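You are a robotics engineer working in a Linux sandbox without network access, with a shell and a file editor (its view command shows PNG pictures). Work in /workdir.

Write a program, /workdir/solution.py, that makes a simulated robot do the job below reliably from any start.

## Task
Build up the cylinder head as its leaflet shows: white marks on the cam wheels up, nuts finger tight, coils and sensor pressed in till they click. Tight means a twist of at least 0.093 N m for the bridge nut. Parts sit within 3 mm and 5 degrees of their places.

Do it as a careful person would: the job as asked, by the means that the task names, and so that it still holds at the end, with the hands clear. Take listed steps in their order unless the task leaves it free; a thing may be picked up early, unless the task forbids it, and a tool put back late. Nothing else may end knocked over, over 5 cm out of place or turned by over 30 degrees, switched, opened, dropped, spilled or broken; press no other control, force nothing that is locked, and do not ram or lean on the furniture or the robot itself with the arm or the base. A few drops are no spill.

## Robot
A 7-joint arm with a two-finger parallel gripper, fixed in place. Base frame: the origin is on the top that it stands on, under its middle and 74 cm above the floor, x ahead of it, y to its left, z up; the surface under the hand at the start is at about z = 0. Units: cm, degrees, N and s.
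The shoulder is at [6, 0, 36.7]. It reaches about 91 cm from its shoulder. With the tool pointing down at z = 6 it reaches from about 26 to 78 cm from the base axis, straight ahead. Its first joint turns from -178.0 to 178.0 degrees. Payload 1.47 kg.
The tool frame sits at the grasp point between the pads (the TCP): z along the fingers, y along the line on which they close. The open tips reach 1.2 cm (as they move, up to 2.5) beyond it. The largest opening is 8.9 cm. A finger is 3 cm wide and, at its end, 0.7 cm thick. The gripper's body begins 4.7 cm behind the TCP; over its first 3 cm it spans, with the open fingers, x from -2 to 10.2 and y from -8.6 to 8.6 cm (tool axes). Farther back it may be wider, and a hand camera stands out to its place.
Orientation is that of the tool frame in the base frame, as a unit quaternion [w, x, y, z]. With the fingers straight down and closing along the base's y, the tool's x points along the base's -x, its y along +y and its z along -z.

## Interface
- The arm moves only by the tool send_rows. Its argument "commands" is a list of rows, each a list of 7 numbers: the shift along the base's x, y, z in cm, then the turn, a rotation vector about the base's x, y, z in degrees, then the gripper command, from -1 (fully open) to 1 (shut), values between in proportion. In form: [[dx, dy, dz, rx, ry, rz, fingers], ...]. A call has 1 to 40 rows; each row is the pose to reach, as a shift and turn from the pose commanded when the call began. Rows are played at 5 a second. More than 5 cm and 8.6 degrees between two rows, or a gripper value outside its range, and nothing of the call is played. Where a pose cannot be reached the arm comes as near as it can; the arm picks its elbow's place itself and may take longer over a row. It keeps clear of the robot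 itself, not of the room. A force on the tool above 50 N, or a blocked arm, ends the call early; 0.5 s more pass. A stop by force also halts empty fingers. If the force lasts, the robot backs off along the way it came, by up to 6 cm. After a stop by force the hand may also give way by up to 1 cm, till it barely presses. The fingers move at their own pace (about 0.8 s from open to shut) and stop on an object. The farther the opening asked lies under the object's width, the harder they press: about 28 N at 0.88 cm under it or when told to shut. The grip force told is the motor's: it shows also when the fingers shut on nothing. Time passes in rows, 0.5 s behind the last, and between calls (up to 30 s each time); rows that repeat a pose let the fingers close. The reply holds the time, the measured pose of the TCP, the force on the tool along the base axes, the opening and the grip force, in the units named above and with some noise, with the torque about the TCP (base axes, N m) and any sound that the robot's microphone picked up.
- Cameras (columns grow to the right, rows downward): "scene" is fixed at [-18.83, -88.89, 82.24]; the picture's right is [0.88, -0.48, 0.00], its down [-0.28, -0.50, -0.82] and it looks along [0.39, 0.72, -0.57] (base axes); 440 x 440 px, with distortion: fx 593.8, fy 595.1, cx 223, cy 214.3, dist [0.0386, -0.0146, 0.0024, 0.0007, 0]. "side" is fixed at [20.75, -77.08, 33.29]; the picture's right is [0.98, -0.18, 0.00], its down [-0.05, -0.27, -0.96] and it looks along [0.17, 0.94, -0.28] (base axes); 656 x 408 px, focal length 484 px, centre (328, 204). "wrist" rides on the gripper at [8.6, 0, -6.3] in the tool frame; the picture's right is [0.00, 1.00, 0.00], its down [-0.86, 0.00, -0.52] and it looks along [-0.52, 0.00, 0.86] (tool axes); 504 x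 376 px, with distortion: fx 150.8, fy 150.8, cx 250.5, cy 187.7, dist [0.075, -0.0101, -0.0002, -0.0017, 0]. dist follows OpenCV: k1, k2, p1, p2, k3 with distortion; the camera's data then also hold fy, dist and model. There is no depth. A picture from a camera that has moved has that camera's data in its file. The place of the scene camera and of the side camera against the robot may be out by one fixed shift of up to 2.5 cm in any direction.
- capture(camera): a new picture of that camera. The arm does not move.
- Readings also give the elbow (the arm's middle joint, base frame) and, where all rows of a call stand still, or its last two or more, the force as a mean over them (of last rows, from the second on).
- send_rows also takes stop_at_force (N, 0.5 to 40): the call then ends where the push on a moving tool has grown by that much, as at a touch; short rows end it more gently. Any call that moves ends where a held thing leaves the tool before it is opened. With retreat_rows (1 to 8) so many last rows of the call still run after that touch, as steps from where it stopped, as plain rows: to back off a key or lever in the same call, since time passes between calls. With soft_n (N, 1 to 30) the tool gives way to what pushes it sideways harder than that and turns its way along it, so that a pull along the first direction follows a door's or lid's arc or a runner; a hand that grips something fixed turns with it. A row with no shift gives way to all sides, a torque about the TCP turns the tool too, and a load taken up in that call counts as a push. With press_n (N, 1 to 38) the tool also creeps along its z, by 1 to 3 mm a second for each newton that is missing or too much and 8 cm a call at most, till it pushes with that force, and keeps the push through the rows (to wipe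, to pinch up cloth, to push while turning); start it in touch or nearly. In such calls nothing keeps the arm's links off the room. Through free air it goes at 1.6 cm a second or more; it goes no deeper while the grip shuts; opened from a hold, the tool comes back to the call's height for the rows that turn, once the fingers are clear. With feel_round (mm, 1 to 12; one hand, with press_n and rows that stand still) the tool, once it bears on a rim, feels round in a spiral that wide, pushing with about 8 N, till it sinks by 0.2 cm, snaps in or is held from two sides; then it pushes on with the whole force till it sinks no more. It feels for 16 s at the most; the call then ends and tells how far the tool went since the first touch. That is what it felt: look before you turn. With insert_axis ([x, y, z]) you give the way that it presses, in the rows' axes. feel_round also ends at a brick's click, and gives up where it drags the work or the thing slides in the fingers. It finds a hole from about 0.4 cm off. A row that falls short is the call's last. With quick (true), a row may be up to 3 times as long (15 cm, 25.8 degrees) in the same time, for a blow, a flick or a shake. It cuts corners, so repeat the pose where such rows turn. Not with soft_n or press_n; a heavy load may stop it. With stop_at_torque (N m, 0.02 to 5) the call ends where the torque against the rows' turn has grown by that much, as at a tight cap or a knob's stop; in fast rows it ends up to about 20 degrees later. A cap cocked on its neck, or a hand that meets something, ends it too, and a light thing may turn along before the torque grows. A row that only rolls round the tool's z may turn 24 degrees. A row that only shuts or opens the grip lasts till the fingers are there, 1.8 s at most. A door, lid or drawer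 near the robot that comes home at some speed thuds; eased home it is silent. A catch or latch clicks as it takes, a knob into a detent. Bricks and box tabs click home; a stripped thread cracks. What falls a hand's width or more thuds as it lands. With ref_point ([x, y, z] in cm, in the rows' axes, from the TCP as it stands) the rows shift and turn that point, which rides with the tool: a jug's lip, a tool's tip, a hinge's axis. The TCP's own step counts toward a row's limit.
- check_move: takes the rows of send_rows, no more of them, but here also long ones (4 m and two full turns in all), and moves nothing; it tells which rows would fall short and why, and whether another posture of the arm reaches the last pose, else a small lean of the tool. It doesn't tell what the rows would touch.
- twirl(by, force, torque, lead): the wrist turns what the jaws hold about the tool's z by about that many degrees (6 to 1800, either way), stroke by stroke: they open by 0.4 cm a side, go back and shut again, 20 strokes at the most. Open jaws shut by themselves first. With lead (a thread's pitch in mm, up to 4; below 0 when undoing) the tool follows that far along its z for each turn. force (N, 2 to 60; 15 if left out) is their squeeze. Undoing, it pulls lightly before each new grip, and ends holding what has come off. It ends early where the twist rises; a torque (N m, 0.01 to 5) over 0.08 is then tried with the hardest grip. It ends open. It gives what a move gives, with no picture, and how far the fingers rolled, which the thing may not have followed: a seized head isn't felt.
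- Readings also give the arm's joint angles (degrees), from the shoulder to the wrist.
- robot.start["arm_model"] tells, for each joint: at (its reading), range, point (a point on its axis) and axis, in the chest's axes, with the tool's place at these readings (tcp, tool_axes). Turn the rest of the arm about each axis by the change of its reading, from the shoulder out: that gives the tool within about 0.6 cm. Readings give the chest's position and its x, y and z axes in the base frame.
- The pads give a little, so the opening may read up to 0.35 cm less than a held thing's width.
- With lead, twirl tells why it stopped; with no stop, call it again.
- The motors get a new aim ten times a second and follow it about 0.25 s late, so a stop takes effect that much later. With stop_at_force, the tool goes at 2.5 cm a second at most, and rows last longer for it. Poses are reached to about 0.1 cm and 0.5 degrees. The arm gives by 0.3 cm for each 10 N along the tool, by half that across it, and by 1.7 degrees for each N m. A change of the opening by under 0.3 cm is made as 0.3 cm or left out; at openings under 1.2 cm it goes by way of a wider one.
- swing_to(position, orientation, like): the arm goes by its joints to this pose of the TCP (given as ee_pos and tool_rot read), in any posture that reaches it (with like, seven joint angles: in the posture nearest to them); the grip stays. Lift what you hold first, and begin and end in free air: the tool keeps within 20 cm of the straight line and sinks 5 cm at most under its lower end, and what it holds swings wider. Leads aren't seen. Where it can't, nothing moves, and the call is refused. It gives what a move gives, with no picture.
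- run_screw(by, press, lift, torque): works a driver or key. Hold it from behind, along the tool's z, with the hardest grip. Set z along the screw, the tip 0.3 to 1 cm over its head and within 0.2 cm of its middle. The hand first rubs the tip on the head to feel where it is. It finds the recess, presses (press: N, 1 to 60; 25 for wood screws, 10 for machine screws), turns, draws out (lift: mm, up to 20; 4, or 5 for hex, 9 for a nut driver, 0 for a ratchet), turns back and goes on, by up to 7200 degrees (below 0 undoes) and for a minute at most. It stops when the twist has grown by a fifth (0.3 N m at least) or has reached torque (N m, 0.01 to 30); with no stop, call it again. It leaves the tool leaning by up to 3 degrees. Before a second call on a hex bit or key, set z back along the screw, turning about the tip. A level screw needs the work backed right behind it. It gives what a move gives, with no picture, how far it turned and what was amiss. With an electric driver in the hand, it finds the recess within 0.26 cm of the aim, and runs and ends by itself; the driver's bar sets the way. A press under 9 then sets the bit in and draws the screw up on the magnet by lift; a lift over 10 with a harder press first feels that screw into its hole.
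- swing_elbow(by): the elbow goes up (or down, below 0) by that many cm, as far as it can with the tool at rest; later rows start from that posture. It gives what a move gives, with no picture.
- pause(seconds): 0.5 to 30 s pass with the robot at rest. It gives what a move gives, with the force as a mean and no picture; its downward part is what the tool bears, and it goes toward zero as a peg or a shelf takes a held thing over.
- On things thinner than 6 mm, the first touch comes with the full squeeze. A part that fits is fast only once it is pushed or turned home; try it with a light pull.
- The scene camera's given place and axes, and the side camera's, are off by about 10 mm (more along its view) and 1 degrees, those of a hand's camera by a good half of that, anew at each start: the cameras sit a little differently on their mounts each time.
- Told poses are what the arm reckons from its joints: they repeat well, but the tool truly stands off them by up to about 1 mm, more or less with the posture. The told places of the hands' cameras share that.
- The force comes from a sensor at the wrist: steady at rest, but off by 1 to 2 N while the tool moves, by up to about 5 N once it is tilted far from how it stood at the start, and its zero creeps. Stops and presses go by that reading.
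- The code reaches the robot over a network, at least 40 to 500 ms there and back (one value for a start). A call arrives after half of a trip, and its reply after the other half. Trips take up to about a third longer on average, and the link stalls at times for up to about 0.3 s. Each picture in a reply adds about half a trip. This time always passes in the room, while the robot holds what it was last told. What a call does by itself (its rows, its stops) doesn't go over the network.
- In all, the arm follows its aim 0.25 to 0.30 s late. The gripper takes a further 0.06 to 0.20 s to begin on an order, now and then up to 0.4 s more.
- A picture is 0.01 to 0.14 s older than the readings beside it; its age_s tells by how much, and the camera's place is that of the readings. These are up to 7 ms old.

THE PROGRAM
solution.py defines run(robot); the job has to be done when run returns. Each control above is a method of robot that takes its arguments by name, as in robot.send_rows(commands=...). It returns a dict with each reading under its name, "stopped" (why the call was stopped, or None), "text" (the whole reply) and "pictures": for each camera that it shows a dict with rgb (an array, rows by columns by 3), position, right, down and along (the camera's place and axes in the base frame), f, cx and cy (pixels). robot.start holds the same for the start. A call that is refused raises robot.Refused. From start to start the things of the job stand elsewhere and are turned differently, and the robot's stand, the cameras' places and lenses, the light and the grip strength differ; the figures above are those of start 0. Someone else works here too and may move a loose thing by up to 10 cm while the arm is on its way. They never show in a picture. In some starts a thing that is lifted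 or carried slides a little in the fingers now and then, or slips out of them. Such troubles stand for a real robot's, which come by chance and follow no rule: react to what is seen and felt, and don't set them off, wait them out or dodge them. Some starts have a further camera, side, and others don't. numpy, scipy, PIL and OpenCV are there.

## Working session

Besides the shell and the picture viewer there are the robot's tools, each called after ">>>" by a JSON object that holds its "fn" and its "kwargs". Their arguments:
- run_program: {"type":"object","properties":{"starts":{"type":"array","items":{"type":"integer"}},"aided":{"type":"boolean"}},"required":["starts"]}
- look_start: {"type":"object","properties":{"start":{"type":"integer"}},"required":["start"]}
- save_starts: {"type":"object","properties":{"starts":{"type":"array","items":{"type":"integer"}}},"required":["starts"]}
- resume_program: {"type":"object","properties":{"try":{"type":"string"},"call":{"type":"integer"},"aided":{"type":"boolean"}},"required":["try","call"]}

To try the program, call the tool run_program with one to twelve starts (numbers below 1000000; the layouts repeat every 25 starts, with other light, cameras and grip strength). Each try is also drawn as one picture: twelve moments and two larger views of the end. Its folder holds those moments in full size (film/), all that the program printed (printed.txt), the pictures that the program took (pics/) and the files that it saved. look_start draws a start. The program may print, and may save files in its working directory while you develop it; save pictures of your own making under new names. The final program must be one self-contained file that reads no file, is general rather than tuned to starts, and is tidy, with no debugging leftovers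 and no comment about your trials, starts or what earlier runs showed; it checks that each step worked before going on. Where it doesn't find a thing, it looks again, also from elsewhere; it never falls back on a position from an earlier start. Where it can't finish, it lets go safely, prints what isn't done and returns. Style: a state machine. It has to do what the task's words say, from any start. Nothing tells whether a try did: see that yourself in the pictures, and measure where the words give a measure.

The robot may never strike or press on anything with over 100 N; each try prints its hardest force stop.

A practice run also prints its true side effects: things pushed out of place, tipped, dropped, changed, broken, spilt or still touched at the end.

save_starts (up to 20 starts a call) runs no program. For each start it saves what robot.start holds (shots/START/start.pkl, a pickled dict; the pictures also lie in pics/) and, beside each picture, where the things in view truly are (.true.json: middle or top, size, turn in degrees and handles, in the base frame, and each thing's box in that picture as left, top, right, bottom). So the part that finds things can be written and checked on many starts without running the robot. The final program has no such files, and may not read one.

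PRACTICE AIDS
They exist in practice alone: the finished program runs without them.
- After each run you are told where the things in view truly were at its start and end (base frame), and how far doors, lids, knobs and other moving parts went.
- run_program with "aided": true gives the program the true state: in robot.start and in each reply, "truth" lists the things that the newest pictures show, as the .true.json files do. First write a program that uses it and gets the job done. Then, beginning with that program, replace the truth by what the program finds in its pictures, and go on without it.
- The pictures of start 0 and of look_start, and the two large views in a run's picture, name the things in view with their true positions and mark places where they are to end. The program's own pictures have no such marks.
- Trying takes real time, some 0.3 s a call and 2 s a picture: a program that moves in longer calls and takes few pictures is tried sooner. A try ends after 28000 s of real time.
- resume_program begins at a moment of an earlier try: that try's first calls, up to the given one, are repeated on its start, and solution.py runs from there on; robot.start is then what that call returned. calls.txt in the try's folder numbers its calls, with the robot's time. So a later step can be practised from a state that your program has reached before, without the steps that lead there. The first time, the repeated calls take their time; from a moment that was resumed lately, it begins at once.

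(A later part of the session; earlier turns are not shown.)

```bash
cd /workdir && cat src/40_view.py src/50_fit.py src/55_search.py
```

```text
# ---------------------------------------------------------------------------------------------------------
# Pictures of the wrist camera
# ---------------------------------------------------------------------------------------------------------

BENCH_COLOUR = np.array([1.27, 1.0, 0.79])


@dataclass
class Camera:
    """The wrist camera's told place on the tool, what that is off by, and the gains that take out its colour cast."""
    mount: np.ndarray
    correction: np.ndarray = field(default_factory=shift)
    gains: np.ndarray = field(default_factory=lambda: np.ones(3))

    def balance(self, views):
        colours = np.concatenate([view.rgb[:210:2, 100:400:2].reshape(-1, 3) for view in views]).astype(float)
        self.gains = np.ones(3)
        for _ in range(2):
            red, _, blue = (colours * self.gains).T
            bench = np.median(colours[(red - blue) / (red + blue + 10) > 0.15], 0)
            self.gains = BENCH_COLOUR * bench[1] / bench


def camera_pose(picture):
    pose = shift(*picture["position"])
    pose[:3, :3] = Rotation.from_matrix(np.array([picture[axis] for axis in ("right", "down", "along")]).T).as_matrix()
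    return pose


def sample(image, pixels):
    flat = pixels.reshape(-1, 2).astype(np.float32)
    rows = np.resize(flat, (len(flat) // 1024 + 1, 1024, 2))
    values = cv2.remap(image, rows, None, cv2.INTER_LINEAR, borderMode=cv2.BORDER_REPLICATE)
    return values.reshape(-1, *image.shape[2:])[:len(flat)].reshape(pixels.shape[:-1] + image.shape[2:])


def ramp(values, low, high):
    return np.clip((values - low) / (high - low), 0, 1)


def colour_maps(rgb, gains):
    """For each Colour, how surely each pixel shows it (0 to 255)."""
    red, green, blue = np.moveaxis(np.minimum(rgb * gains, 255 * gains.min()).astype(np.float32), -1, 0)
    red = np.where(rgb[..., 0] > 248, np.maximum(red, 1.75 * green - 0.75 * blue), red)
    warmth, redness = (red - blue) / (red + blue + 16), (red - green) / (red + green + 16)
    greenness, yellowness = (green - np.maximum(red, blue)) / (green + 16), (green - blue) / (red + 16)
    wooden = ramp(warmth, 0.07, 0.13) * ramp(warmth, 0.5, 0.4)
    pine_hue = ramp(cv2.blur(red - green, (3, 3)) / cv2.blur(red - blue, (3, 3)).clip(1), 0.52, 0.47)
    bare = wooden * (1 - pine_hue)
    level = np.median(green[bare > 0.7]) if (bare > 0.7).sum() > 2000 else 100.0
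    nearby = (cv2.blur(bare * green, (31, 31)) + 0.03 * level) / (cv2.blur(bare, (31, 31)) + 0.03)
    pine = wooden * pine_hue * ramp(green / level, 0.6, 0.9)
    grey = ramp(warmth, 0.12, 0.06) * ramp(warmth, -0.3, -0.2) * ramp(greenness, 0.2, 0.1)
    maps = {Colour.BENCH: wooden - pine, Colour.PINE: pine, Colour.GREY: grey,
            Colour.DARK: ramp(red / nearby, 0.85, 0.55),
            Colour.DULL: grey * ramp(green / nearby, 1.15, 0.8),
            Colour.WHITE: grey * ramp(green / level, 1.1, 1.45),
            Colour.RED: ramp(redness, 0.25, 0.38) * ramp(yellowness, 0.2, 0.12),
            Colour.BLUE: ramp(warmth, -0.15, -0.28), Colour.GREEN: ramp(greenness, 0.08, 0.18),
            Colour.ORANGE: ramp(warmth, 0.26, 0.36) * ramp(redness, 0.13, 0.18) * ramp(red / nearby, 0.6, 0.9)}
    return {colour: (255 * shown).astype(np.uint8) for colour, shown in maps.items()}


@lru_cache(maxsize=None)
def pixel_rays(size, focal, centre, lens):
    """Unit rays, in the camera's frame, through every second pixel."""
    rows, columns = product(np.arange(0.5, size[0], 2), np.arange(0.5, size[1], 2))
    matrix = np.array([[focal[0], 0, centre[0]], [0, focal[1], centre[1]], [0, 0, 1]])
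    flat = cv2.undistortPoints(np.stack([columns, rows], -1)[:, None], matrix, np.array(lens))[:, 0]
    return unit(np.c_[flat, np.ones(len(flat))])


class View:
    """One picture, with the place that it was taken from and the hand that shows in it."""

    def __init__(self, picture, camera, gap):
        self.camera, self.rgb, self.told = camera, np.asarray(picture["rgb"]), camera_pose(picture)
        self.focal = np.array([picture["f"], picture.get("fy", picture["f"])])
        self.centre = np.array([picture["cx"], picture["cy"]])
        self.lens = np.array(picture.get("dist", np.zeros(5)), float)
        self.tool = self.told @ inverse(camera.mount)
        self.hand = placed(finger_solids(round(gap, 1)) + PALM[:1], self.tool)

    @property
    def pose(self):
        return self.told @ self.camera.correction

    @property
    def eye(self):
        return self.pose[:3, 3]

    def local(self, points):
        return (points - self.eye) @ self.pose[:3, :3]

    def pixels(self, local):
        """Where points of the camera's frame show; those out of its sight land far outside the picture."""
        x, y = np.moveaxis(local[..., :2] / np.maximum(local[..., 2:], 1e-3), -1, 0)
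        k1, k2, p1, p2, k3 = self.lens
        square = np.minimum(x * x + y * y, 4.5)
        radial = 1 + square * (k1 + square * (k2 + square * k3))
        bent = [x * radial + 2 * p1 * x * y + p2 * (square + 2 * x * x), y * radial + 2 * p2 * x * y + p1 * (square + 2 * y * y)]
        return np.where(square[..., None] < 4.5, np.stack(bent, -1) * self.focal + self.centre, -99.0)

    def inside(self, pixels, border=2):
        return ((pixels >= border) & (pixels < np.array(self.rgb.shape[1::-1]) - 1 - border)).all(-1)

    def sees(self, points, solids=()):
        return self.inside(self.pixels(self.local(points))) & ~hidden(self.eye, points, [*self.hand, *solids])

    @cached_property
    def colours(self):
        return colour_maps(self.rgb, self.camera.gains)

    def depths(self, solids):
        """For every second pixel, how far away the nearest of the solids is."""
        rays = pixel_rays(*(tuple(v) for v in (self.rgb.shape[:2], self.focal, self.centre, self.lens))) @ self.pose[:3, :3].T
        depths = np.full(len(rays), np.inf)
        for solid in solids:
            way = solid.pose[:3, 3] - self.eye
            beside = way @ way - solid.half @ solid.half
            near = np.flatnonzero(rays @ way > np.sqrt(beside)) if beside > 0 else slice(None)
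            depths[near] = np.minimum(depths[near], solid.entry(self.eye, rays[near]))
        return depths.reshape((self.rgb.shape[0] + 1) // 2, -1).astype(np.float32)


# ---------------------------------------------------------------------------------------------------------
# Measuring a thing's pose by its edges
# ---------------------------------------------------------------------------------------------------------

EDGE_STEP = 0.5
CLEAR_EDGE = 0.07


def nudge(values):
    """The pose that shifts by the first three values and turns by the last three."""
    return moved(turn(values[..., 3:]), values[..., :3])


def edges_in_sight(view, thing, blockers):
    """Points on those of the thing's edges that the view shows, and the edges' directions, in the thing's frame."""
    kind, eye = thing.kind, apply(inverse(thing.pose), view.eye)
    points, ways = (np.concatenate(both) for both in zip(*[solid.edges(eye, 0.55 * kind.grain) for solid in kind.outlines]))
    shown = np.flatnonzero(view.sees(apply(thing.pose, points), blockers))
    shown = shown[~hidden(eye, points[shown], [solid.grown(-0.02) for solid in kind.solids])]
    return points[shown], ways[shown]


def edge_profiles(view, pose, points, ways, frame, span):
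    """For each edge point: the picture's contrast across that edge, to `span` pixels either way, and the
    pixels by which the point moves across it for nudges of the thing (in `frame`) and of the camera."""
    points, ways, axes = apply(pose, points), ways @ pose[:3, :3].T, view.pose[:3, :3]
    local = view.local(points)
    pixels = view.pixels(local)
    slope = np.stack([(view.pixels(local + 0.01 * axis) - pixels) / 0.01 for axis in np.eye(3)], -1)
    along = unit(np.einsum("nij,nj->ni", slope, ways @ axes))
    across = along[:, ::-1] * [1, -1]
    offsets = np.arange(-span - EDGE_STEP, span + 1.5 * EDGE_STEP, EDGE_STEP)
    spots = (pixels[:, None, None] + offsets[:, None, None] * across[:, None, None]
             + np.array([-1.0, 0, 1])[:, None] * along[:, None, None])
    colours = sample(view.rgb, spots).mean(2)
    contrast = length(colours[:, 2:] - colours[:, :-2]) / (colours[:, 1:-1].mean((1, 2))[:, None] + 40) / np.sqrt(3)
    pull = np.einsum("ni,nij->nj", across, slope)
    push = pull @ axes.T @ frame[:3, :3]
    levers = apply(inverse(frame), points)
    return contrast, np.c_[push, np.radians(np.cross(levers, push)), -pull, -np.radians(np.cross(local, pull))]


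def best_nudge(contrast, motion, span):
    """The nudge, in units of its reach, that lays most edge points on contrast: a search that narrows down."""
    strength = contrast ** 2 / (contrast ** 2 + CLEAR_EDGE ** 2)
    strength = (strength - strength.mean(1, keepdims=True)).astype(np.float32)
    random = np.random.default_rng(0)
    best = np.zeros((1, motion.shape[1]))
    for width, blur in ((0.55, 2.0), (0.25, 1.5), (0.12, 1.0), (0.05, 0.7), (0.02, 0.7)):
        tries = np.r_[best, np.clip(best[random.integers(len(best), size=400)]
                                    + width * random.normal(size=(400, motion.shape[1])), -1.2, 1.2)]
        columns = np.clip(np.rint((tries @ motion.T + span) / EDGE_STEP), 0, strength.shape[1] - 1).astype(int)
        scores = cv2.GaussianBlur(strength, (9, 1), blur)[np.arange(len(strength)), columns].mean(1)
        best = tries[np.argsort(0.01 * np.sum(tries ** 2, 1) - scores)[:8]]
    return best[0]


def nearest_edges(contrast, span):
    """For each profile, the offset in pixels of the clear edge nearest its middle, and how clear that is (0 to 1)."""
    before, middle, after = contrast[:, :-2], contrast[:, 1:-1], contrast[:, 2:]
    offsets = np.arange(1, contrast.shape[1] - 1) * EDGE_STEP - span
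    offsets = offsets + EDGE_STEP * 0.5 * (after - before) / np.maximum(2 * middle - before - after, 1e-6)
    strength = np.where((middle >= before) & (middle > after), middle ** 2 / (middle ** 2 + CLEAR_EDGE ** 2), 0)
    chosen = np.arange(len(contrast)), np.argmax(strength / (1 + (offsets / 1.2) ** 2), 1)
    return np.clip(offsets[chosen], -span, span), strength[chosen]


def fit_edges(thing, views, reach, frame=None, blockers=(), camera_reach=np.zeros(6)):
    """Moves the thing, and the camera's correction, until the thing's edges lie on those in the views.

    `reach` tells how far the thing may be off along and about the axes of `frame` (by default the base axes at
    its middle). Returns the share of its edges that are then found, or None if too little of it is in sight.
    """
    frame = shift(*thing.middle) if frame is None else frame
    reach, camera = np.r_[reach, camera_reach].astype(float), views[0].camera
    free, done = reach > 0, np.zeros(12)
    for turn_number, span in enumerate((10, 2.5, 2.5, 2.5, 2.5)):
        if turn_number < 2:
            seen = [(view, edges_in_sight(view, thing, blockers)) for view in views]
            if sum(len(points) for _, (points, _) in seen) < 12:
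                return None
        profiles = [edge_profiles(view, thing.pose, *edges, frame, span) for view, edges in seen if len(edges[0])]
        contrast, motion = (np.concatenate(both) for both in zip(*profiles))
        motion, step = (motion * reach)[:, free], np.zeros(12)
        offsets, strength = nearest_edges(contrast, span)
        if span == 10 and free.any():
            thinned = slice(None, None, len(contrast) // 600 + 1)
            step[free] = best_nudge(contrast[thinned], motion[thinned], span)
        elif free.any():
            for _ in range(4):
                weights = strength / (1 + ((offsets - motion @ step[free]) / 0.5) ** 2) / 0.6 ** 2
                step[free] = np.linalg.solve(motion.T * weights @ motion + np.eye(free.sum()),
                                             motion.T * weights @ offsets - done[free])
        done += step
        thing.pose = frame @ nudge((step * reach)[:6]) @ inverse(frame) @ thing.pose
        camera.correction = camera.correction @ nudge((step * reach)[6:])
    return float(np.mean(strength * (np.abs(offsets - motion @ step[free]) < 0.9)))


# ---------------------------------------------------------------------------------------------------------
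# Finding things by their colours
# ---------------------------------------------------------------------------------------------------------

class Evidence:
    """What several views together show at points in space, leaving out what known solids hide."""

    def __init__(self, views, solids):
        self.views, self.solids = views, []
        self.depths = [view.depths([solid.grown(0.25) for solid in view.hand]) for view in views]
        self.cover(solids)

    def cover(self, solids):
        self.solids += solids
        grown = [solid.grown(0.25) for solid in solids]
        self.depths = [np.minimum(depths, view.depths(grown)) for view, depths in zip(self.views, self.depths)]

    def shows(self, colour, points, unseen=0.5):
        """How surely the points show the colour, from 0 to 1."""
        weights = np.full(points.shape[:-1], 6e-5)
        total = unseen * weights
        for view, depths in zip(self.views, self.depths):
            local = view.local(points).astype(np.float32)
            pixels, distance = view.pixels(local), np.sqrt(np.einsum("...i,...i", local, local))
            inside = view.inside(pixels)
            column, row = np.moveaxis((pixels * inside[..., None] + 0.5).astype(np.int32), -1, 0)
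            weight = (inside & (distance < depths[row // 2, column // 2])) / distance ** 2
            total, weights = total + weight * view.colours[colour][row, column] / 255, weights + weight
        return total / weights

    def agreement(self, marks, poses):
        """How well the views bear out the marks at each pose, from 0 to 1."""
        scores = np.ones(len(poses))
        for mark in marks:
            shown = self.shows(mark.colour, apply(poses, mark.points), 0.25 * mark.share).mean(-1)
            scores *= np.minimum(shown / mark.share, 1) if mark.present else 1 - shown
        return scores ** (1 / len(marks))


def apart(points, scores, distance, count):
    """Indices of the best points, no two of them nearer than the distance."""
    left, chosen = np.argsort(-scores), []
    while len(left) and len(chosen) < count:
        chosen.append(left[0])
        left = left[length(points[left] - points[left[0]]) > distance]
    return np.array(chosen, int)


def rough_poses(kind, rest, evidence, area, count):
    """The poses, in one way of resting, that agree best with the views on a coarse grid over the area."""
    anchor = apply(rest.pose, kind.marks[0].points[0])
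    spots = area.spots(kind.grain) + anchor[2] * Z
    shown = evidence.shows(kind.marks[0].colour, spots, 0.0)
    spots = spots[np.argsort(-shown)[:min(np.sum(shown > 0.35), 1500)]]
    radius = max(length(apply(rest.pose, mark.points)[:, :2] - anchor[:2]).max() for mark in kind.marks)
    yaws = spread(0, 360, np.degrees(1.6 * kind.grain / radius))[:-1] if radius > 3 else [0.0]
    poses = moved(turn(Z, yaws) @ moved(rest.pose, -anchor), spots[:, None]).reshape(-1, 4, 4)
    scores = np.ones(len(poses))
    for mark in kind.marks:
        thinned = Mark(mark.colour, mark.points[::len(poses) * len(mark.points) // 200000 + 1], mark.present, mark.share)
        scores *= evidence.agreement([thinned], poses) + 0.02
        kept = np.argsort(-scores)[:max(len(poses) // 4, 3000)]
        poses, scores = poses[kept], scores[kept]
    ends = apply(poses, np.array([mark.points[-1] for mark in kind.marks])).reshape(len(poses), 3 * len(kind.marks))
    return poses[apart(ends, scores, 4 * kind.grain, count)], radius


def level_frame(thing):
    """A frame at the thing's middle: z up, x along the way that the thing lies."""
    axis = thing.pose[:3, 0] if abs(thing.pose[2, 0]) < 0.7 else thing.pose[:3, 2]
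    return shift(*thing.middle) @ turn(Z, heading(axis))


def polish(thing, evidence, radius):
    """Moves the thing to where its marks agree best with the views, and tells how well they do."""
    kind, random, frame = thing.kind, np.random.default_rng(0), level_frame(thing)
    reach = np.r_[2 * kind.grain, 2 * kind.grain, thing.rest.slack, np.degrees(3 * kind.grain / radius)]
    best = np.zeros((1, 6))
    for width in (0.45, 0.25, 0.12):
        tries = np.r_[best, np.clip(best[random.integers(len(best), size=120)] + width * random.normal(size=(120, 6)), -1, 1)]
        poses = frame @ nudge(tries * reach) @ inverse(frame) @ thing.pose
        scores = evidence.agreement(kind.marks, poses) - 0.02 * np.mean(tries[:, 2:5] ** 2, 1)
        best = tries[np.argsort(-scores)[:10]]
    thing.pose = frame @ nudge(best.mean(0) * reach) @ inverse(frame) @ thing.pose
    return scores.max()


def candidates(kind, evidence, area, count):
    """Things of the kind that the views suggest in the area, with their scores, the likeliest first."""
    found = []
    for rest in kind.rests:
        poses, radius = rough_poses(kind, rest, evidence, area, count)
        for thing in [Thing(kind, pose, rest) for pose in poses[evidence.agreement(kind.marks, poses) > 0.35]]:
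            found.append((polish(thing, evidence, radius), thing))
    return sorted(found, key=lambda pair: -pair[0])


class Area:
    """A convex part of the bench, given by points that it holds."""

    def __init__(self, points, margin=0.0):
        around = (np.asarray(points)[:, None, :2] + ring(max(margin, 0.01), 0, 16)[:, :2]).reshape(-1, 2)
        self.hull, self.inset = ConvexHull(around), max(-margin, 0.0)

    def depth(self, points):
        """How far inside its border the points lie."""
        return -(points[..., :2] @ self.hull.equations[:, :2].T + self.hull.equations[:, 2]).max(-1) - self.inset

    def spots(self, step):
        low, high = self.hull.min_bound, self.hull.max_bound
        spots = lattice(spread(low[0], high[0], step), spread(low[1], high[1], step))
        return spots[self.depth(spots) > 0]


def bench_area(evidence):
    """The part of the bench that the views show within the arm's reach."""
    axis = spread(-100, 100, 1.5)
    spots = lattice(axis + SHOULDER[0], axis)
    wooden = (evidence.shows(Colour.BENCH, spots, 0.0) > 0.6) & (length(spots - SHOULDER * X) < 100)
    wooden = cv2.morphologyEx(wooden.reshape(len(axis), -1).astype(np.uint8), cv2.MORPH_OPEN, np.ones((3, 3), np.uint8))
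    return Area(spots[wooden.ravel() > 0], -1.0)


def fit_resting(thing, views, blockers, scale=1.0):
    """Fits the edges of a thing that rests on the bench; see fit_edges."""
    grain = scale * thing.kind.grain
    yaw = 0.0 if thing.kind.is_round and thing.pose[2, 2] > 0.9 else np.degrees(2 * grain / thing.kind.size)
    return fit_edges(thing, views, np.r_[grain, grain, thing.rest.slack, yaw], level_frame(thing), blockers)


def overlap(thing, solids):
    """How deep the thing reaches into the solids, apart from the end of it that stands in a holder."""
    centres, radii = apply(thing.pose, thing.kind.balls[:, :3]), thing.kind.balls[:, 3]
    free = centres[:, 2] > thing.rest.enclosed
    return -clearance(centres[free], radii[free], solids, 0.0)


def find(kind, evidence, area, count=1):
    """Up to `count` things of the kind that both colours and edges bear out; each gets its `score`."""
    likely, found = [], []
    for colours, thing in candidates(kind, evidence, area, count + 3):
        if colours > 0.5 and len(likely) < 2 * count + 4 and overlap(thing, evidence.solids) < 0.9:
            edges = fit_resting(thing, evidence.views, evidence.solids) or 0.0
            thing.score = evidence.agreement(kind.marks, thing.pose[None])[0] * (0.5 + 0.5 * edges)
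            thing.debug = (colours, edges)
            likely.append(thing)
    for thing in sorted(likely, key=lambda thing: -thing.score):
        if len(found) < count and all(overlap(thing, other.solids) < 0.4 for other in found):
            found.append(thing)
    return found


def presence(thing, views, blockers):
    """How far the views allow that the thing is where it is thought to be, from 0 to 1; 1 if they do not show it."""
    points = [apply(thing.pose, mark.points) for mark in thing.kind.marks]
    shares = []
    for mark, spots in zip(thing.kind.marks, points):
        total, count = 0.0, 0
        for view in views if mark.present else ():
            near = spots[length(spots - view.eye) < 60 * thing.kind.grain]
            seen = near[view.sees(near, [solid.grown(0.4) for solid in blockers])]
            total += np.sum(sample(view.colours[mark.colour], view.pixels(view.local(seen)))) / 255 if len(seen) else 0
            count += len(seen)
        shares.append(min(total / count / mark.share, 1) if count >= len(spots) else 1.0)
    return min(shares)


def calibrate(head, views, blockers):
    """Fits the head and the camera's correction together, and tells what share of the head's edges is found."""
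    camera, rough, results = views[0].camera, head.pose, []
    for depth in (0.0, -1.4, 1.4):
        head.pose, camera.correction = rough, shift(z=depth)
        for scale in (1.0, 0.5):
            edges = fit_edges(head, views, scale * np.array([1.2, 1.2, 0, 0, 0, 3]), None, blockers,
                              scale * np.array([0.8, 0.8, 0.9, 1.4, 1.4, 1.4]))
        results.append((edges or 0.0, head.pose, camera.correction))
    _, head.pose, camera.correction = max(results, key=lambda result: result[0])
    boss = replace(HEAD, outlines=HEAD.outlines[-2:])
    head.pose = max((head.pose, head.pose @ turn(Z, 180.0)),
                    key=lambda pose: fit_edges(Thing(boss, pose), views, np.zeros(6), None, blockers) or 0.0)
    return fit_edges(head, views, [0.3, 0.3, 0, 0, 0, 0.6], None, blockers, [0.2, 0.2, 0.2, 0.4, 0.4, 0.4]) or 0.0
```

```bash
cd /workdir && cat src/60_paths.py src/62_grips.py src/63_scene.py
```

```text
# ---------------------------------------------------------------------------------------------------------
# Room for the arm, and paths through it
# ---------------------------------------------------------------------------------------------------------

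TIP_MARGIN, HAND_MARGIN, LINK_MARGIN, SWING_MARGIN = 0.12, 0.5, 1.0, 1.5
ROLLS = np.arange(-170.0, 171.0, 4.0)
JOINT_WEIGHTS = np.array([1.0, 1.0, 0.7, 0.8, 0.5, 0.5, 0.25])
STAND_ZONE = [solid.grown(0.5) for solid in STAND]
HAND_BULK = np.array([(0, y, z, 3.6) for y in BOTH * 2.5 for z in (-7, -13)] + [(9.2, 0, -7.4, 2.4), (0, 0, 0, 2.8)])
NO_LOAD = np.zeros((0, 4))


def ball_room(poses, balls, solids):
    return clearance(apply(poses, balls[:, :3]), balls[:, 3], solids) if len(balls) else np.full(poses.shape[:-2], 6.0)


def hand_room(tools, gap, obstacles):
    """The gap that the hand has to spare at each pose."""
    tips, rest = finger_balls(round(gap, 1))
    solids = obstacles + STAND_ZONE
    return np.minimum(ball_room(tools, tips, solids) - TIP_MARGIN, ball_room(tools, rest, solids) - HAND_MARGIN)


def arm_room(joints, obstacles, load=NO_LOAD):
    """The gap that the arm's links have to spare in each posture, from the room and from the robot itself."""
    centres, radii, carriers = arm_balls(joints)
    carried = np.r_[HAND_BULK, load[::6]]
    hand = apply(tool_pose(joints), carried[:, :3])
    upper, outer, inner, wrist = carriers <= 2, carriers >= 4, carriers <= 4, carriers >= 5
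    gaps = [clearance(centres[:, outer], radii[outer], obstacles + STAND), clearance(centres[:, upper], radii[upper], STAND[2:3])]
    for some, some_radii, others in ((hand, carried[:, 3], inner), (centres[:, wrist], radii[wrist], upper)):
        distances = length(some[:, :, None] - centres[:, None, others]) - some_radii[:, None] - radii[others]
        gaps.append(distances.min((1, 2)) - 1.0)
    return np.minimum.reduce(gaps) - LINK_MARGIN


def joint_distance(a, b):
    return length((a - b) * JOINT_WEIGHTS)


def best_postures(tools, obstacles, load=NO_LOAD, tries=6):
    """For each tool pose the best posture that has room, and its cost, which is infinite if there is none."""
    joints = postures(tools, ROLLS)
    costs = posture_cost(joints)
    rows, picks = np.arange(len(tools))[:, None], np.argsort(costs, 1)[:, :2 * tries:2]
    joints, costs = np.nan_to_num(joints[rows, picks]), costs[rows, picks]
    room = arm_room(joints.reshape(-1, 7), obstacles, load).reshape(costs.shape)
    costs = np.where(room > 0, costs + 0.25 * np.maximum(2 - room, 0), np.inf)
    best = rows[:, 0], np.argmin(costs, 1)
    return joints[best], costs[best]


def along(stops, step):
    """Tool poses on the straight lines through the stops."""
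    legs = [blend(a, b, spread(0, 1, step / max(length(b[:3, 3] - a[:3, 3]), step))[1:]) for a, b in zip(stops, stops[1:])]
    return np.concatenate([stops[0][None], *legs])


def follow(joints, tools):
    """The postures in which the arm would follow the tool poses, or None if it cannot."""
    track = []
    for choices in postures(tools, np.clip(joints[6] + 70 * np.linspace(-1, 1, 81) * np.abs(np.linspace(-1, 1, 81)), -172, 172)):
        change, stoop = choices - joints, np.radians(joints[1])
        change[:, 0] += change[:, 2] * np.cos(stoop)
        change[:, 2] *= 0.2 + abs(np.sin(stoop))
        steps = joint_distance(change, 0.0)
        costs = np.where(steps < 30, posture_cost(choices) + steps / 15, np.inf)
        if np.isinf(costs.min()):
            return None
        joints = choices[np.argmin(costs)]
        track.append(joints)
    return np.array(track)


def swing_room(start, end, gap, load, obstacles):
    """The least gap to spare while the joints go evenly from one posture to the other."""
    joints = start + spread(0, 1, 2.5 / max(joint_distance(start, end), 2.5))[:, None] * (end - start)
    tools = tool_pose(joints)
    room = np.minimum.reduce([hand_room(tools, gap, obstacles), ball_room(tools, load, obstacles + STAND) - HAND_MARGIN,
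                              arm_room(joints, obstacles, load) + 1.0])
    away = np.minimum(joint_distance(joints, start), joint_distance(joints, end))
    return np.min(room - np.minimum(SWING_MARGIN, min(room[0], room[-1]) - 0.3 + away / 6))


@lru_cache(maxsize=None)
def high_postures():
    """Postures high over the bench, which lead from any side of it to any other."""
    azimuth, radius, height = product(np.arange(-135.0, 136, 22.5), [32.0, 45.0], [30.0, 42.0])
    tools = moved(turn(Z, azimuth) @ shift(radius, 0, height) @ POINTING_DOWN, SHOULDER * X)
    joints, costs = best_postures(tools, [])
    return joints[np.isfinite(costs)]


def swing_path(start, goal, gap, load, obstacles, barred=()):
    """The shortest chain of postures with room between each two, or None. `barred` are swings that are ruled out."""
    nodes = high_postures().copy()
    share = joint_distance(nodes, start) / (joint_distance(nodes, start) + joint_distance(nodes, goal))
    nodes[:, 6] = start[6] + share * (goal[6] - start[6])
    nodes = np.r_[[start], nodes, [goal]]
    waiting, reached = [(0.0, 0.0, [0])], set()
    for _ in range(400):
        if not waiting:
            break
        _, spent, chain = heapq.heappop(waiting)
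        last = nodes[chain[-2:]]
        if chain[-1] in reached or len(chain) > 1 and (
                any(joint_distance(last, swing).max() < 3 for swing in barred) or swing_room(*last, gap, load, obstacles) < 0):
            continue
        if chain[-1] == len(nodes) - 1:
            return nodes[chain[1:]]
        reached.add(chain[-1])
        for k in set(range(len(nodes))) - reached:
            cost = spent + joint_distance(nodes[k], last[-1]) + 12
            heapq.heappush(waiting, (cost + 1.3 * joint_distance(nodes[k], goal), cost, chain + [k]))
    return None


# ---------------------------------------------------------------------------------------------------------
# Ways to hold the parts
# ---------------------------------------------------------------------------------------------------------

PAD_HALF_WIDTH, PAD_LENGTH = 1.55, 3.4
SPINS = turn(Z, np.arange(0.0, 360.0, 15.0))
ENDS = turn(Z, [0.0, 180.0])


@dataclass(eq=False)
class Grip:
    """The tool's pose in a part's frame, the part's width there, and whether it can be fitted while held so."""
    tool: np.ndarray
    width: float
    cost: float = 0.0
    fits: bool = True


@dataclass
class Section:
    """A piece of a part that the pads can take: `span` along the z axis of each of the `frames`.

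    A slant of 0 points the tool down that axis, one of 90 across it, and the pads end `reach` beyond it. Along
    the axis they are placed by their lowest corner (`floors`) or by their middle (`middles`). The part's
    `weight` acts at the height `balance`.
    """
    width: float
    span: tuple
    slants: tuple
    reaches: tuple
    floors: tuple = ()
    middles: tuple = ()
    frames: tuple = (np.eye(4),)
    weight: float = 0.0
    balance: float = 0.0

    def hold(self, tool, heights):
        """How firmly the pads lie on the axis at these heights, from 0 at their border to 1."""
        x, _, z = apply(inverse(tool), lattice(0, 0, heights)).T
        tip = tip_reach(self.width)
        return ramp(np.minimum.reduce([PAD_HALF_WIDTH - np.abs(x), tip - z, z - tip + PAD_LENGTH]), 0.0, 0.7) + 1e-9

    def grips(self):
        heights, anywhere = spread(*self.span, 0.05), spread(-6, 6, 0.05)
        for slant, reach in itertools.product(self.slants, self.reaches):
            level = turn(Y, -float(slant)) @ POINTING_DOWN
            corners = apply(level, lattice(BOTH * PAD_HALF_WIDTH, 0, tip_reach(self.width)))
            level = moved(level, [reach - corners[:, 0].max(), 0, -corners[:, 2].min()])
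            middle = np.average(anywhere, weights=self.hold(level, anywhere))
            for height in [*self.floors, *np.subtract(self.middles, middle)]:
                tool = moved(level, height * Z)
                hold = self.hold(tool, heights)
                held = 0.05 * hold.sum()
                strain = self.weight * abs(np.average(heights, weights=hold) - self.balance) / held
                if held > 0.2 and strain < 14:
                    cost = 0.5 / held + 0.06 * strain + 0.05 * abs(reach - PAD_HALF_WIDTH)
                    yield from (Grip(frame @ tool @ end, self.width, cost) for frame in self.frames for end in ENDS)


def shaft_frames(spins, y=0.0, z=0.0):
    """Frames whose z axis runs along a part's x axis, and whose x axis points down at a spin of 0."""
    return shift(0, y, z) @ turn(X, np.asarray(spins, float)) @ turn(Y, 90.0)


SLANTS = np.arange(0, 181, 15)
LOBES = Section(3.7, (-4.65, 0.4), (75, 90, 105), (1.4,), (), (-2.1,), shaft_frames([0, -15, 15], 0.35), 6.7, -1.7)
CAM_SECTIONS = [LOBES, replace(LOBES, slants=(60, 120), reaches=(1.45,)), replace(LOBES, slants=(45, 52, 128, 135), reaches=(1.9,)),
                Section(2.04, (0.4, 3.75), (90,), (1.0,), (), (2.07,), shaft_frames(np.arange(0, 360, 15)), 6.7, -1.7)]
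SECTIONS = {
    TAPPET: [Section(2.8, (0, 2.6), SLANTS, (1.15, 1.55, 2.1), (0.3, 1.25))],
    INLET_CAM: CAM_SECTIONS,
    EXHAUST_CAM: CAM_SECTIONS,
    BRIDGE: [Section(2.0, (-7.3, 7.3), SLANTS[2:7], (0.75,), (), np.arange(-6.4, 6.5, 1.6), shaft_frames([0, 90, 180, 270], z=1.05), 1.4)],
    NUT: [Section(1.4, (0.25, 1.3), SLANTS, (0.55, 1.0, 1.55, 2.1), (0.42,))],
    COIL: [Section(3.0, (9.75, 12.45), SLANTS[:10], (0.9, 1.25, 1.55, 2.1), (8.8, 9.5, 10.3), weight=1.9, balance=7.5),
           Section(2.0, (0, 9.75), SLANTS[2:11], (0.8,), (), np.arange(1.4, 8, 1.6), weight=1.9, balance=7.5)],
    SENSOR: [Section(2.6, (2.4, 4.3), SLANTS[:10], (0.5, 1.05, 1.55, 2.1), (1.5, 2.0, 2.5)),
             Section(1.6, (0, 1.5), SLANTS[4:9], (0.9,), (), (-0.6, -0.1)),
             Section(1.6, (4.3, 5.5), SLANTS[4:9], (0.9,), (), (6.1, 6.4)),
             Section(5.5, (-0.7, 0.7), (0,), (0.8, 1.55, 2.3), (-0.9, -0.4), frames=(shift(z=2.75) @ turn(X, 90.0),))],
}


def symmetries(kind):
    return SPINS if kind.is_round else ENDS if kind is BRIDGE else ENDS[:1]


def can_fit(kind, tool):
    """Whether a part held so can be fitted: a nut has to be on the tool's axis, a bridge held near its middle."""
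    slant, middle = angle_between(tool[:3, 2], -Z), apply(inverse(tool), kind.middle)
    if kind is NUT:
        return slant < 6 and abs(middle[0]) < 0.35
    return kind is not BRIDGE or slant < 35 and abs(middle[0]) < 2.5


@lru_cache(maxsize=None)
def grips_of(kind):
    """The grips in which nothing but the pads touches the part."""
    found = []
    for section in SECTIONS[kind]:
        grips, balls = list(section.grips()), np.concatenate(finger_balls(round(section.width + 0.4, 1)))
        room = ball_room(np.array([grip.tool for grip in grips]), balls, kind.solids)
        found += [replace(grip, fits=can_fit(kind, grip.tool)) for grip, gap in zip(grips, room) if gap > 0.05]
    return found


# ---------------------------------------------------------------------------------------------------------
# Ways for the hand to a part's place and away from it
# ---------------------------------------------------------------------------------------------------------

WIDE, NARROW = 1.8, 0.8
HOVER_HEIGHT = 17.5
STEEPEST_LEAN = 78.0


@dataclass
class Lane:
    """Straight lines from a place up to where the arm can swing, and the arm's posture up there."""
    stops: list
    joints: np.ndarray


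@dataclass
class Way:
    """Where the part and the tool are at a place, how far the fingers open there, and the lanes of the empty
    and the loaded hand."""
    part: np.ndarray
    tool: np.ndarray
    opening: float
    empty: Lane
    loaded: Lane
    cost: float


def load_of(kind, grip):
    """The balls of a held part in the tool frame."""
    return np.c_[apply(inverse(grip.tool), kind.balls[:, :3]), kind.balls[:, 3]]


def lean_cost(tools):
    lean = angle_between(tools[..., :3, 2], -Z) / 45
    return 0.5 * lean + 0.4 * lean ** 2


class Place:
    """A pose at which a part is picked up or put down. It has to rise by `lift` before it can move sideways."""

    def __init__(self, kind, pose, obstacles, lift=0.7):
        self.kind, self.pose, self.obstacles, self.lift = kind, pose, obstacles, lift
        self.own, self.ways, self.supply = placed(kind.solids, pose), {}, {}

    def choices(self, grip):
        """Those of the part's like poses at which the tool points downward and its tips are above the bench."""
        parts = self.pose @ symmetries(self.kind)
        tools = parts @ grip.tool
        corners = apply(tools, lattice(BOTH * PAD_HALF_WIDTH, BOTH * (grip.width / 2 + 1.1), tip_reach(grip.width)))
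        return parts[(angle_between(tools[:, :3, 2], -Z) < STEEPEST_LEAN) & (corners[..., 2].min(1) > TIP_MARGIN)]

    def least_cost(self, grip):
        return lean_cost(self.choices(grip) @ grip.tool).min(initial=np.inf)

    def way(self, grip):
        """The best way to the place with that grip, or None."""
        if grip not in self.ways:
            self.supply[grip] = self.find_ways(grip)
            self.reject(grip)
        return self.ways[grip]

    def reject(self, grip):
        """Goes on to the next best way with that grip."""
        self.ways[grip] = next(self.supply[grip], None)

    def find_ways(self, grip):
        parts = self.choices(grip)
        if not len(parts):
            return
        tools, load = parts @ grip.tool, load_of(self.kind, grip)
        wide, narrow, shut = (hand_room(tools, grip.width + extra, self.obstacles) for extra in (WIDE, NARROW, 0.0))
        free = np.flatnonzero((np.minimum(narrow, shut) > 0) & (hand_room(tools, grip.width + NARROW, [BENCH]) > 0))
        if not len(free):
            return
        joints, costs = best_postures(tools[free], self.obstacles + [BENCH], load)
        costs += lean_cost(tools[free]) + 0.5 * np.maximum(1 - np.minimum(narrow, shut)[free], 0) + 0.3 * (wide[free] < 0.3)
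        for k in np.argsort(costs)[:min(np.isfinite(costs).sum(), 5)]:
            tool, opening = tools[free[k]], grip.width + (WIDE if wide[free[k]] > 0.3 else NARROW)
            empty = self.lane(tool, joints[k], opening, NO_LOAD)
            loaded = empty and self.lane(tool, joints[k], grip.width, load)
            if loaded:
                yield Way(parts[free[k]], tool, opening, empty, loaded, costs[k])

    def lane(self, tool, joints, gap, load):
        """A free lane from the tool's pose upward, or None. The empty hand would rather back along its fingers."""
        back, start = -tool[:3, 2], moved(tool, self.lift * Z * bool(len(load)))
        outward = unit((tool[:3, 3] - SHOULDER) * [1, 1, 0])
        exits = [8 * back, 3 * Z, 9 * unit(back * [1, 1, 0]), 4 * back + 6 * outward]
        balls = np.concatenate([*finger_balls(round(gap, 1)), load])
        for way_out in ([exits[1], exits[0], *exits[2:]] if len(load) else exits):
            stops = [tool, start, moved(start, way_out)]
            lowest = np.min(apply(stops[-1], balls[:, :3])[:, 2] - balls[:, 3])
            stops.append(moved(stops[-1], max(HOVER_HEIGHT - lowest, 0.5) * Z))
            tools = along(stops, 1.2)
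            if (hand_room(tools, gap, self.obstacles + [BENCH]).min() > -0.03
                    and (len(load) or hand_room(tools, gap, self.own).min() > -TIP_MARGIN)
                    and ball_room(along(stops[1:], 1.2), load, self.obstacles + STAND).min() > -0.2):
                track = follow(joints, along(stops, 3.0))
                if track is not None and arm_room(track, self.obstacles + [BENCH], load).min() > 0:
                    return Lane([stop for stop, before in zip(stops[1:], stops) if not np.allclose(stop, before)], track[-1])
        return None


def best_grip(start, end, grips, limit=np.inf):
    """The grip that serves both places best, and its cost; None and infinity if none stays under the limit."""
    bounds = np.array([grip.cost + start.least_cost(grip) for grip in grips])
    bounds += [end.least_cost(grip) if np.isfinite(bound) else 0.0 for grip, bound in zip(grips, bounds)]
    best, best_cost = None, np.inf
    for k in np.argsort(bounds):
        if bounds[k] + 0.8 >= min(best_cost, limit):
            break
        grip = grips[k]
        if start.way(grip) and end.way(grip):
            cost = grip.cost + start.way(grip).cost + end.way(grip).cost
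            if cost < min(best_cost, limit):
                best, best_cost = grip, cost
    return best, best_cost


# ---------------------------------------------------------------------------------------------------------
# What is known of the bench
# ---------------------------------------------------------------------------------------------------------

class Scene:
    """The head, the leaflet, the loose things and the parts that are fitted."""

    def __init__(self, head, leaflet, area):
        self.head, self.leaflet, self.area = head, leaflet, area
        self.loose, self.fitted, self.mistaken = [], {}, []

    def solids(self, *without):
        things = [self.head, self.leaflet, *self.loose, *self.fitted.values()]
        return [solid for thing in things if thing not in without for solid in thing.solids]

    def obstacles(self, *without):
        """The things' solids and the wall behind the leaflet."""
        return self.solids(*without) + [box((-40, -18.5), (-150, 150), (0, 150)).at(self.leaflet.pose)]

    def swing_obstacles(self):
        """For swings, the space just over the bench counts as taken too."""
        return self.obstacles() + [box((-150, 150), (-150, 150), (-5, 11))]

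    def parts(self, kind):
        return [thing for thing in self.loose if thing.kind is kind]

    def missing(self, kind):
        return STOCK[kind][0] - len(self.parts(kind)) - sum(seat.kind is kind for seat in self.fitted)

    def forget_moved(self, views, beside=None):
        """Forgets, and returns, the loose things (beside a given one) that the views show to be no longer there."""
        near = [thing for thing in self.loose if not beside or ball_room(beside.pose, beside.kind.balls, thing.solids) < 6]
        gone = [thing for thing in near if presence(thing, views, STAND + self.solids(thing)) < 0.3]
        self.loose = [thing for thing in self.loose if thing not in gone]
        return gone

    def find_missing(self, views, area):
        evidence = Evidence(views, STAND + self.solids())
        for kind, (_, least) in STOCK.items():
            if self.missing(kind):
                wrong = [thing.middle for thing in self.mistaken if thing.kind is kind]
                found = [thing for thing in find(kind, evidence, area, self.missing(kind) + len(wrong))
                         if thing.score > least and all(length(thing.middle - spot) > 1.5 for spot in wrong)]
                for thing in found[:self.missing(kind)]:
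                    self.loose.append(thing)
                    evidence.cover(thing.solids)
```

```bash
cd /workdir && cat src/64_plans.py src/65_viewpoints.py src/70_arm.py
```

```text
# ---------------------------------------------------------------------------------------------------------
# Deciding how a part gets to its seat
# ---------------------------------------------------------------------------------------------------------

EASY_COST, STAGING_COST = 3.0, 1.5


@dataclass
class Transfer:
    """Picks a part up at one place and takes it to another: its seat or, to be gripped anew, a spot on the bench."""
    thing: Thing
    grip: Grip
    start: Place
    end: Place
    cost: float
    staging: bool = False


@dataclass
class Touch:
    """Sets the shut finger tips on a part and, for a drag, draws them along by `offset`."""
    thing: Thing
    tool: np.ndarray
    lane: Lane
    offset: np.ndarray
    way_out: Lane


def source_place(scene, thing, *ignored):
    lift = max(thing.rest.enclosed - thing.pose[2, 3], 0.0) + (2.2 if thing.kind in (INLET_CAM, EXHAUST_CAM) else 0.8)
    return Place(thing.kind, thing.pose, scene.obstacles(thing, *ignored), lift)


def seat_place(scene, seat, thing):
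    return Place(seat.kind, moved(scene.head.pose @ seat.pose, seat.release * Z), scene.obstacles(thing),
                 seat.entry - seat.release + 1.0)


def free_spots(scene, thing, near, count):
    """Spots of the bench in easy reach with room for the thing and the hand, the best first."""
    spots = scene.area.spots(2.5)
    radius = length(spots - SHOULDER * X)
    spots, radius = spots[(radius > 27) & (radius < 64)], radius[(radius > 27) & (radius < 64)]
    solids = scene.obstacles(thing) + STAND
    low = np.minimum(clearance(spots[:, None] + Z, 0.0, solids, 20), scene.area.depth(spots) - 2) - thing.kind.size
    high = clearance(spots[:, None] + 10 * Z, 0.0, solids, 20)
    scores = 0.5 * np.minimum(low, 6) + 0.2 * high - length(spots - near) / 25 - np.abs(radius - 44) / 10
    return spots[low > 1.5][apart(spots[low > 1.5], scores[low > 1.5], 9.0, count)]


def staging_places(scene, thing, near):
    """Places where the thing could be put down on the bench."""
    kind, obstacles = thing.kind, scene.obstacles(thing)
    rest = kind.rests[0]
    yaws = [0.0] if kind.is_round and rest.pose[2, 2] > 0.9 else np.arange(0.0, 360.0 if kind is not BRIDGE else 180.0, 45.0)
    for spot in free_spots(scene, thing, near, 4):
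        centred = moved(rest.pose, -apply(rest.pose, kind.middle) * [1, 1, 0])
        yield [Place(kind, moved(turn(Z, heading(spot - SHOULDER) + yaw) @ centred, spot), obstacles) for yaw in yaws]


def staged_transfer(scene, thing, start, grips, seat):
    """The best transfer, with one of the grips, to a spot from which the part can be taken to its seat (if any)."""
    fitting = [grip for grip in grips_of(thing.kind) if grip.fits]
    for places in staging_places(scene, thing, (thing.middle + scene.head.middle) / 2 * [1, 1, 0]):
        best = None
        for place in places:
            grip, cost = best_grip(start or place, place, grips, best.cost if best else np.inf)
            if grip and seat:
                cost = max(cost, best_grip(place, seat, fitting, best.cost if best else np.inf)[1])
            if cost < (best.cost if best else np.inf):
                best = Transfer(thing, grip, start, place, cost, True)
            if cost < EASY_COST:
                break
        if best:
            return replace(best, cost=best.cost + STAGING_COST)
    return None


def fingertip_poses(points):
    """Tool poses, upright and leaning every way, whose shut tips are just over one of the points."""
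    lean, toward, roll = product([20.0, 35.0, 50.0], np.arange(0.0, 360.0, 30.0), [0.0, 90.0, 180.0, 270.0])
    turns = np.r_[SPINS, turn(Z, toward) @ turn(Y, lean) @ turn(Z, roll)] @ POINTING_DOWN
    corners = apply(turns, lattice(BOTH * PAD_HALF_WIDTH, BOTH * 0.7, tip_reach(0.0)))
    lowest = corners[..., 2:] < corners[..., 2:].min(1, keepdims=True) + 0.01
    return moved(turns, points[:, None] + 0.4 * Z - (corners * lowest).sum(1) / lowest.sum(1)).reshape(-1, 4, 4)


def touches(scene, thing, points, offsets):
    """Ways to touch the thing at one of the points and to move on by one of the offsets, the best first."""
    place, tools = Place(thing.kind, thing.pose, scene.obstacles(thing)), fingertip_poses(points)
    costs = lean_cost(tools) + np.repeat(length(points - thing.middle), len(tools) // len(points)) / 6
    room = np.minimum(hand_room(moved(tools, -0.6 * Z), 0.0, place.obstacles + [BENCH]), hand_room(tools, 0.0, place.own) + 1.0)
    free = np.flatnonzero(room > 0)
    free = free[np.argsort(costs[free])[:150]]
    if not len(free):
        return
    joints, posture_costs = best_postures(tools[free], place.obstacles + [BENCH])
    costs = costs[free] + posture_costs + 0.5 * np.maximum(1 - room[free], 0)
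    for k in np.argsort(costs)[:min(np.isfinite(costs).sum(), 30)]:
        tool = tools[free[k]]
        lane = place.lane(tool, joints[k], 0.0, NO_LOAD)
        for offset in offsets if lane else ():
            line = along([tool, moved(tool, offset)], 1.0)
            track = follow(joints[k], line[::2]) if hand_room(line, 0.0, place.obstacles).min() > 0 else None
            if track is not None and arm_room(track, place.obstacles + [BENCH]).min() > 0:
                way_out = Place(thing.kind, moved(thing.pose, offset), place.obstacles).lane(line[-1], track[-1], 0.0, NO_LOAD)
                if way_out:
                    yield Touch(thing, tool, lane, offset, way_out)


def drag(scene, thing):
    """A way to draw the thing along the bench to where it has more room round it, or None."""
    solids, centres = scene.obstacles(thing) + STAND, apply(thing.pose, thing.kind.balls[:, :3])
    offsets = np.r_[ring(4.0, 0, 16), ring(7.0, 0, 16)]
    poses = moved(thing.pose, np.r_[[0 * X], offsets])
    middles = apply(poses, thing.kind.middle)
    radius = length((middles - SHOULDER)[:, :2])
    freedom = (sum(clearance(middles[:, None] + height * Z, 0.0, solids, 9.0) for height in (1, 8))
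               - np.maximum(26 - radius, 0) - 2 * np.maximum(radius - 66, 0))
    swept = ball_room(moved(thing.pose, offsets * spread(0, 1, 0.125)[:, None, None]), thing.kind.balls, solids)
    allowed = (swept.min(0) > np.minimum(swept[0], 0.3) - 0.15) & (scene.area.depth(middles[1:]) > thing.kind.size + 2)
    gains = np.where(allowed, freedom[1:] - freedom[0], 0.0)
    tops = centres + thing.kind.balls[:, 3:] * Z
    points = tops[apart(tops, tops[:, 2] - 0.01 * length(tops - thing.middle), 1.8, 9)]
    return next(touches(scene, thing, points, offsets[np.argsort(-gains)[:min(np.sum(gains > 1), 6)]]), None)


def plan_for(scene, seat, staged):
    """The next step toward filling the seat: a Transfer, a Touch, or None. `staged` parts were put down to be regripped."""
    grips, end = grips_of(seat.kind), seat_place(scene, seat, None)
    fitting = [grip for grip in grips if grip.fits]
    parts = sorted(scene.parts(seat.kind), key=lambda thing: (thing not in staged, abs(length(thing.middle - SHOULDER * X) - 42)))
    starts, best = {thing: source_place(scene, thing) for thing in parts}, None
    for thing, start in starts.items():
        grip, cost = best_grip(start, end, fitting, best.cost if best else np.inf)
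        best = Transfer(thing, grip, start, end, cost) if grip else best
        if grip and (cost < EASY_COST or thing in staged):
            return best
    for thing, start in starts.items():
        if not best or best.cost > EASY_COST + STAGING_COST:
            detour = staged_transfer(scene, thing, start, grips, end)
            best = detour if detour and (not best or detour.cost < best.cost) else best
        if best:
            return best
    for thing in parts:
        for other in scene.loose:
            if (not best and other is not thing and other.kind in SECTIONS
                    and ball_room(thing.pose, thing.kind.balls, other.solids) < 5
                    and any(map(source_place(scene, thing, other).way, grips))):
                best = staged_transfer(scene, other, source_place(scene, other), grips_of(other.kind), None)
    return best or next(filter(None, (drag(scene, thing) for thing in parts)), None)


# ---------------------------------------------------------------------------------------------------------
# Choosing where to look from
# ---------------------------------------------------------------------------------------------------------

def viewpoints(places, yaws, obstacles):
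    """Postures that have room, with the tool pointing down over the places and turned by each of the yaws."""
    tools = moved(turn(Z, np.asarray(yaws, float)) @ POINTING_DOWN, places[:, None]).reshape(-1, 4, 4)
    tools = tools[hand_room(tools, FULL_GAP, obstacles) > SWING_MARGIN]
    if not len(tools):
        return np.zeros((0, 7))
    joints, costs = best_postures(tools, obstacles, tries=2)
    return joints[(costs < 1.5) & (arm_room(joints, obstacles) > 1.0)]


def sight(camera, points, blockers):
    """How well a camera at that pose would show the points: 1 from 30 cm straight above, 0 if not at all."""
    local, rays = apply(inverse(camera), points), points - camera[:3, 3]
    framed = (np.abs(local[:, 0]) < 1.3 * local[:, 2]) & (local[:, 1] > -local[:, 2]) & (local[:, 1] < 0.2 * local[:, 2])
    quality = framed * np.minimum(30 / length(rays), 1.3) ** 2 * np.sqrt(np.clip(-unit(rays)[:, 2], 0, 1))
    quality[framed] *= ~hidden(camera[:3, 3], points[framed], blockers)
    return quality


def covering_postures(choices, points, blockers, views, most):
    """Picks the postures from which the points show best, as far as the views so far leave something to see."""
    sights = np.array([sight(tool_pose(joints) @ CAMERA_MOUNT, points, blockers) for joints in choices])
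    unseen = np.exp(-sum((sight(view.pose, points, blockers) for view in views), np.zeros(len(points))))
    chosen = []
    while len(chosen) < min(most, len(choices)):
        gains = (1 - np.exp(-sights)) @ unseen ** 2
        gains[chosen] = 0
        if gains.max() <= 0:
            break
        chosen.append(int(np.argmax(gains)))
        unseen = unseen * np.exp(-sights[chosen[-1]])
    return choices[chosen]


def tour(start, stops):
    """The postures in an order that keeps the swings short."""
    left, order = list(stops), [start]
    while left:
        order.append(left.pop(int(np.argmin(joint_distance(np.array(left), order[-1])))))
    return order[1:]


# ---------------------------------------------------------------------------------------------------------
# Driving the arm
# ---------------------------------------------------------------------------------------------------------

class Setback(Exception):
    """A step did not work out; the job goes on from what is seen and felt then."""


class Arm:
    """Moves the tool to poses in the base frame and keeps the newest readings."""

    def __init__(self, robot):
        self.robot, self.trail = robot, []
        self.read(robot.start)
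        self.opening = FULL_GAP if self.gap > FULL_GAP - 0.3 else self.gap
        self.camera = Camera(inverse(self.pose) @ camera_pose(robot.start["pictures"]["wrist"]))

    def read(self, reply):
        w, x, y, z = reply["tool_rot"]
        self.pose = shift(*reply["ee_pos"])
        self.pose[:3, :3] = Rotation.from_quat([x, y, z, w]).as_matrix()
        self.joints, self.force = np.array(reply["joint angles"], float), np.array(reply["ft_force"], float)
        self.gap, self.stopped, self.text = reply["finger_gap"], reply.get("stopped"), reply.get("text", "")

    def call(self, control, **arguments):
        """Runs one of the robot's controls; tells whether it ran to its end."""
        try:
            self.read(getattr(self.robot, control)(**arguments))
        except self.robot.Refused as refusal:
            raise Setback(f"{control} was refused: {refusal}") from None
        return not self.stopped

    def rows(self, stops, step, turn_step=8.0):
        poses = []
        for start, end in zip([self.pose, *stops], stops):
            count = max(length(end[:3, 3] - start[:3, 3]) / step, length(turn_between(start, end)) / turn_step, 1)
            poses += list(blend(start, end, spread(0, 1, 1 / count)[1:]))
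        fingers = float(np.clip(1 - self.opening / 4.46, -1, 1))
        return [[*map(float, pose[:3, 3] - self.pose[:3, 3]), *map(float, turn_between(self.pose, pose)), fingers]
                for pose in poses]

    def line(self, *stops, step=2.5, **options):
        """Goes straight from stop to stop, by `step` a row; tells whether nothing stopped it."""
        for stop in stops:
            rows = self.rows([stop], step)
            while len(rows) > 40:
                if not self.call("send_rows", commands=rows[:36], **options):
                    return False
                rows = self.rows([stop], step)
            if not self.call("send_rows", commands=rows, **options):
                return False
        return True

    def go(self, *stops, step=2.5):
        if not self.line(*stops, step=step):
            raise Setback(f"the arm was stopped: {self.stopped}")

    def feel(self, *stops, force=5.0, step=0.2):
        """Goes slowly through the stops till it touches something; tells whether it did."""
        return not self.line(*stops, step=step, stop_at_force=force)

    def descend(self, *stops):
        """Goes through the stops with care, and keeps the way back."""
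        for stop in stops:
            self.trail.append(self.pose)
            if self.feel(stop, force=8, step=0.5):
                raise Setback(f"the hand was stopped on its way down: {self.stopped}")

    def retreat(self):
        """Goes back up the way that was kept."""
        while self.trail:
            self.go(self.trail[-1], step=0.8 if length(self.trail[-1][:3, 3] - self.pose[:3, 3]) < 5 else 2.0)
            self.trail.pop()

    def reaches(self, stops):
        rows = self.rows(stops, 4.5)
        return not self.robot.check_move(commands=rows[::-1][::len(rows) // 40 + 1][::-1]).get("would fall short")

    def stand(self, rows=1, **options):
        return self.call("send_rows", commands=self.rows([self.pose], 1.0) * rows, **options)

    def set_fingers(self, opening):
        if opening != self.opening:
            self.opening = opening
            self.stand(2)

    def rest(self, seconds=0.5):
        self.call("pause", seconds=seconds)

    def align(self, target, tolerance=0.03):
        """Goes to a pose in free air and takes out what the arm is off by."""
        for _ in range(3):
            self.go(target, step=1.5)
            self.rest()
            if length(self.pose[:3, 3] - target[:3, 3]) < tolerance and length(turn_between(self.pose, target)) < 0.2:
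                break

    def look(self):
        self.rest()
        return View(self.robot.capture(camera="wrist")["pictures"]["wrist"], self.camera, self.gap)

    def hop(self, joints):
        tool = tool_pose(joints)
        x, y, z, w = map(float, Rotation.from_matrix(tool[:3, :3]).as_quat())
        return self.call("swing_to", position=tool[:3, 3].tolist(), orientation=[w, x, y, z], like=joints.tolist())

    def swing(self, goal, obstacles, load=NO_LOAD):
        """Goes to a posture by hops short enough that the robot keeps to the planned path."""
        barred = []
        for _ in range(16):
            path = swing_path(self.joints, goal, self.gap, load, obstacles, barred)
            if path is None:
                break
            start, hops = self.joints, np.ceil(joint_distance(self.joints, path[0]) / 65 + 1e-6)
            try:
                arrived = self.hop(start + (path[0] - start) / hops)
            except Setback:
                barred.append(np.array([start, path[0]]))
                continue
            if not arrived:
                raise Setback(f"the arm was stopped: {self.stopped}")
            if len(path) == hops == 1:
                return
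        raise Setback("no free path was found for the arm")
```

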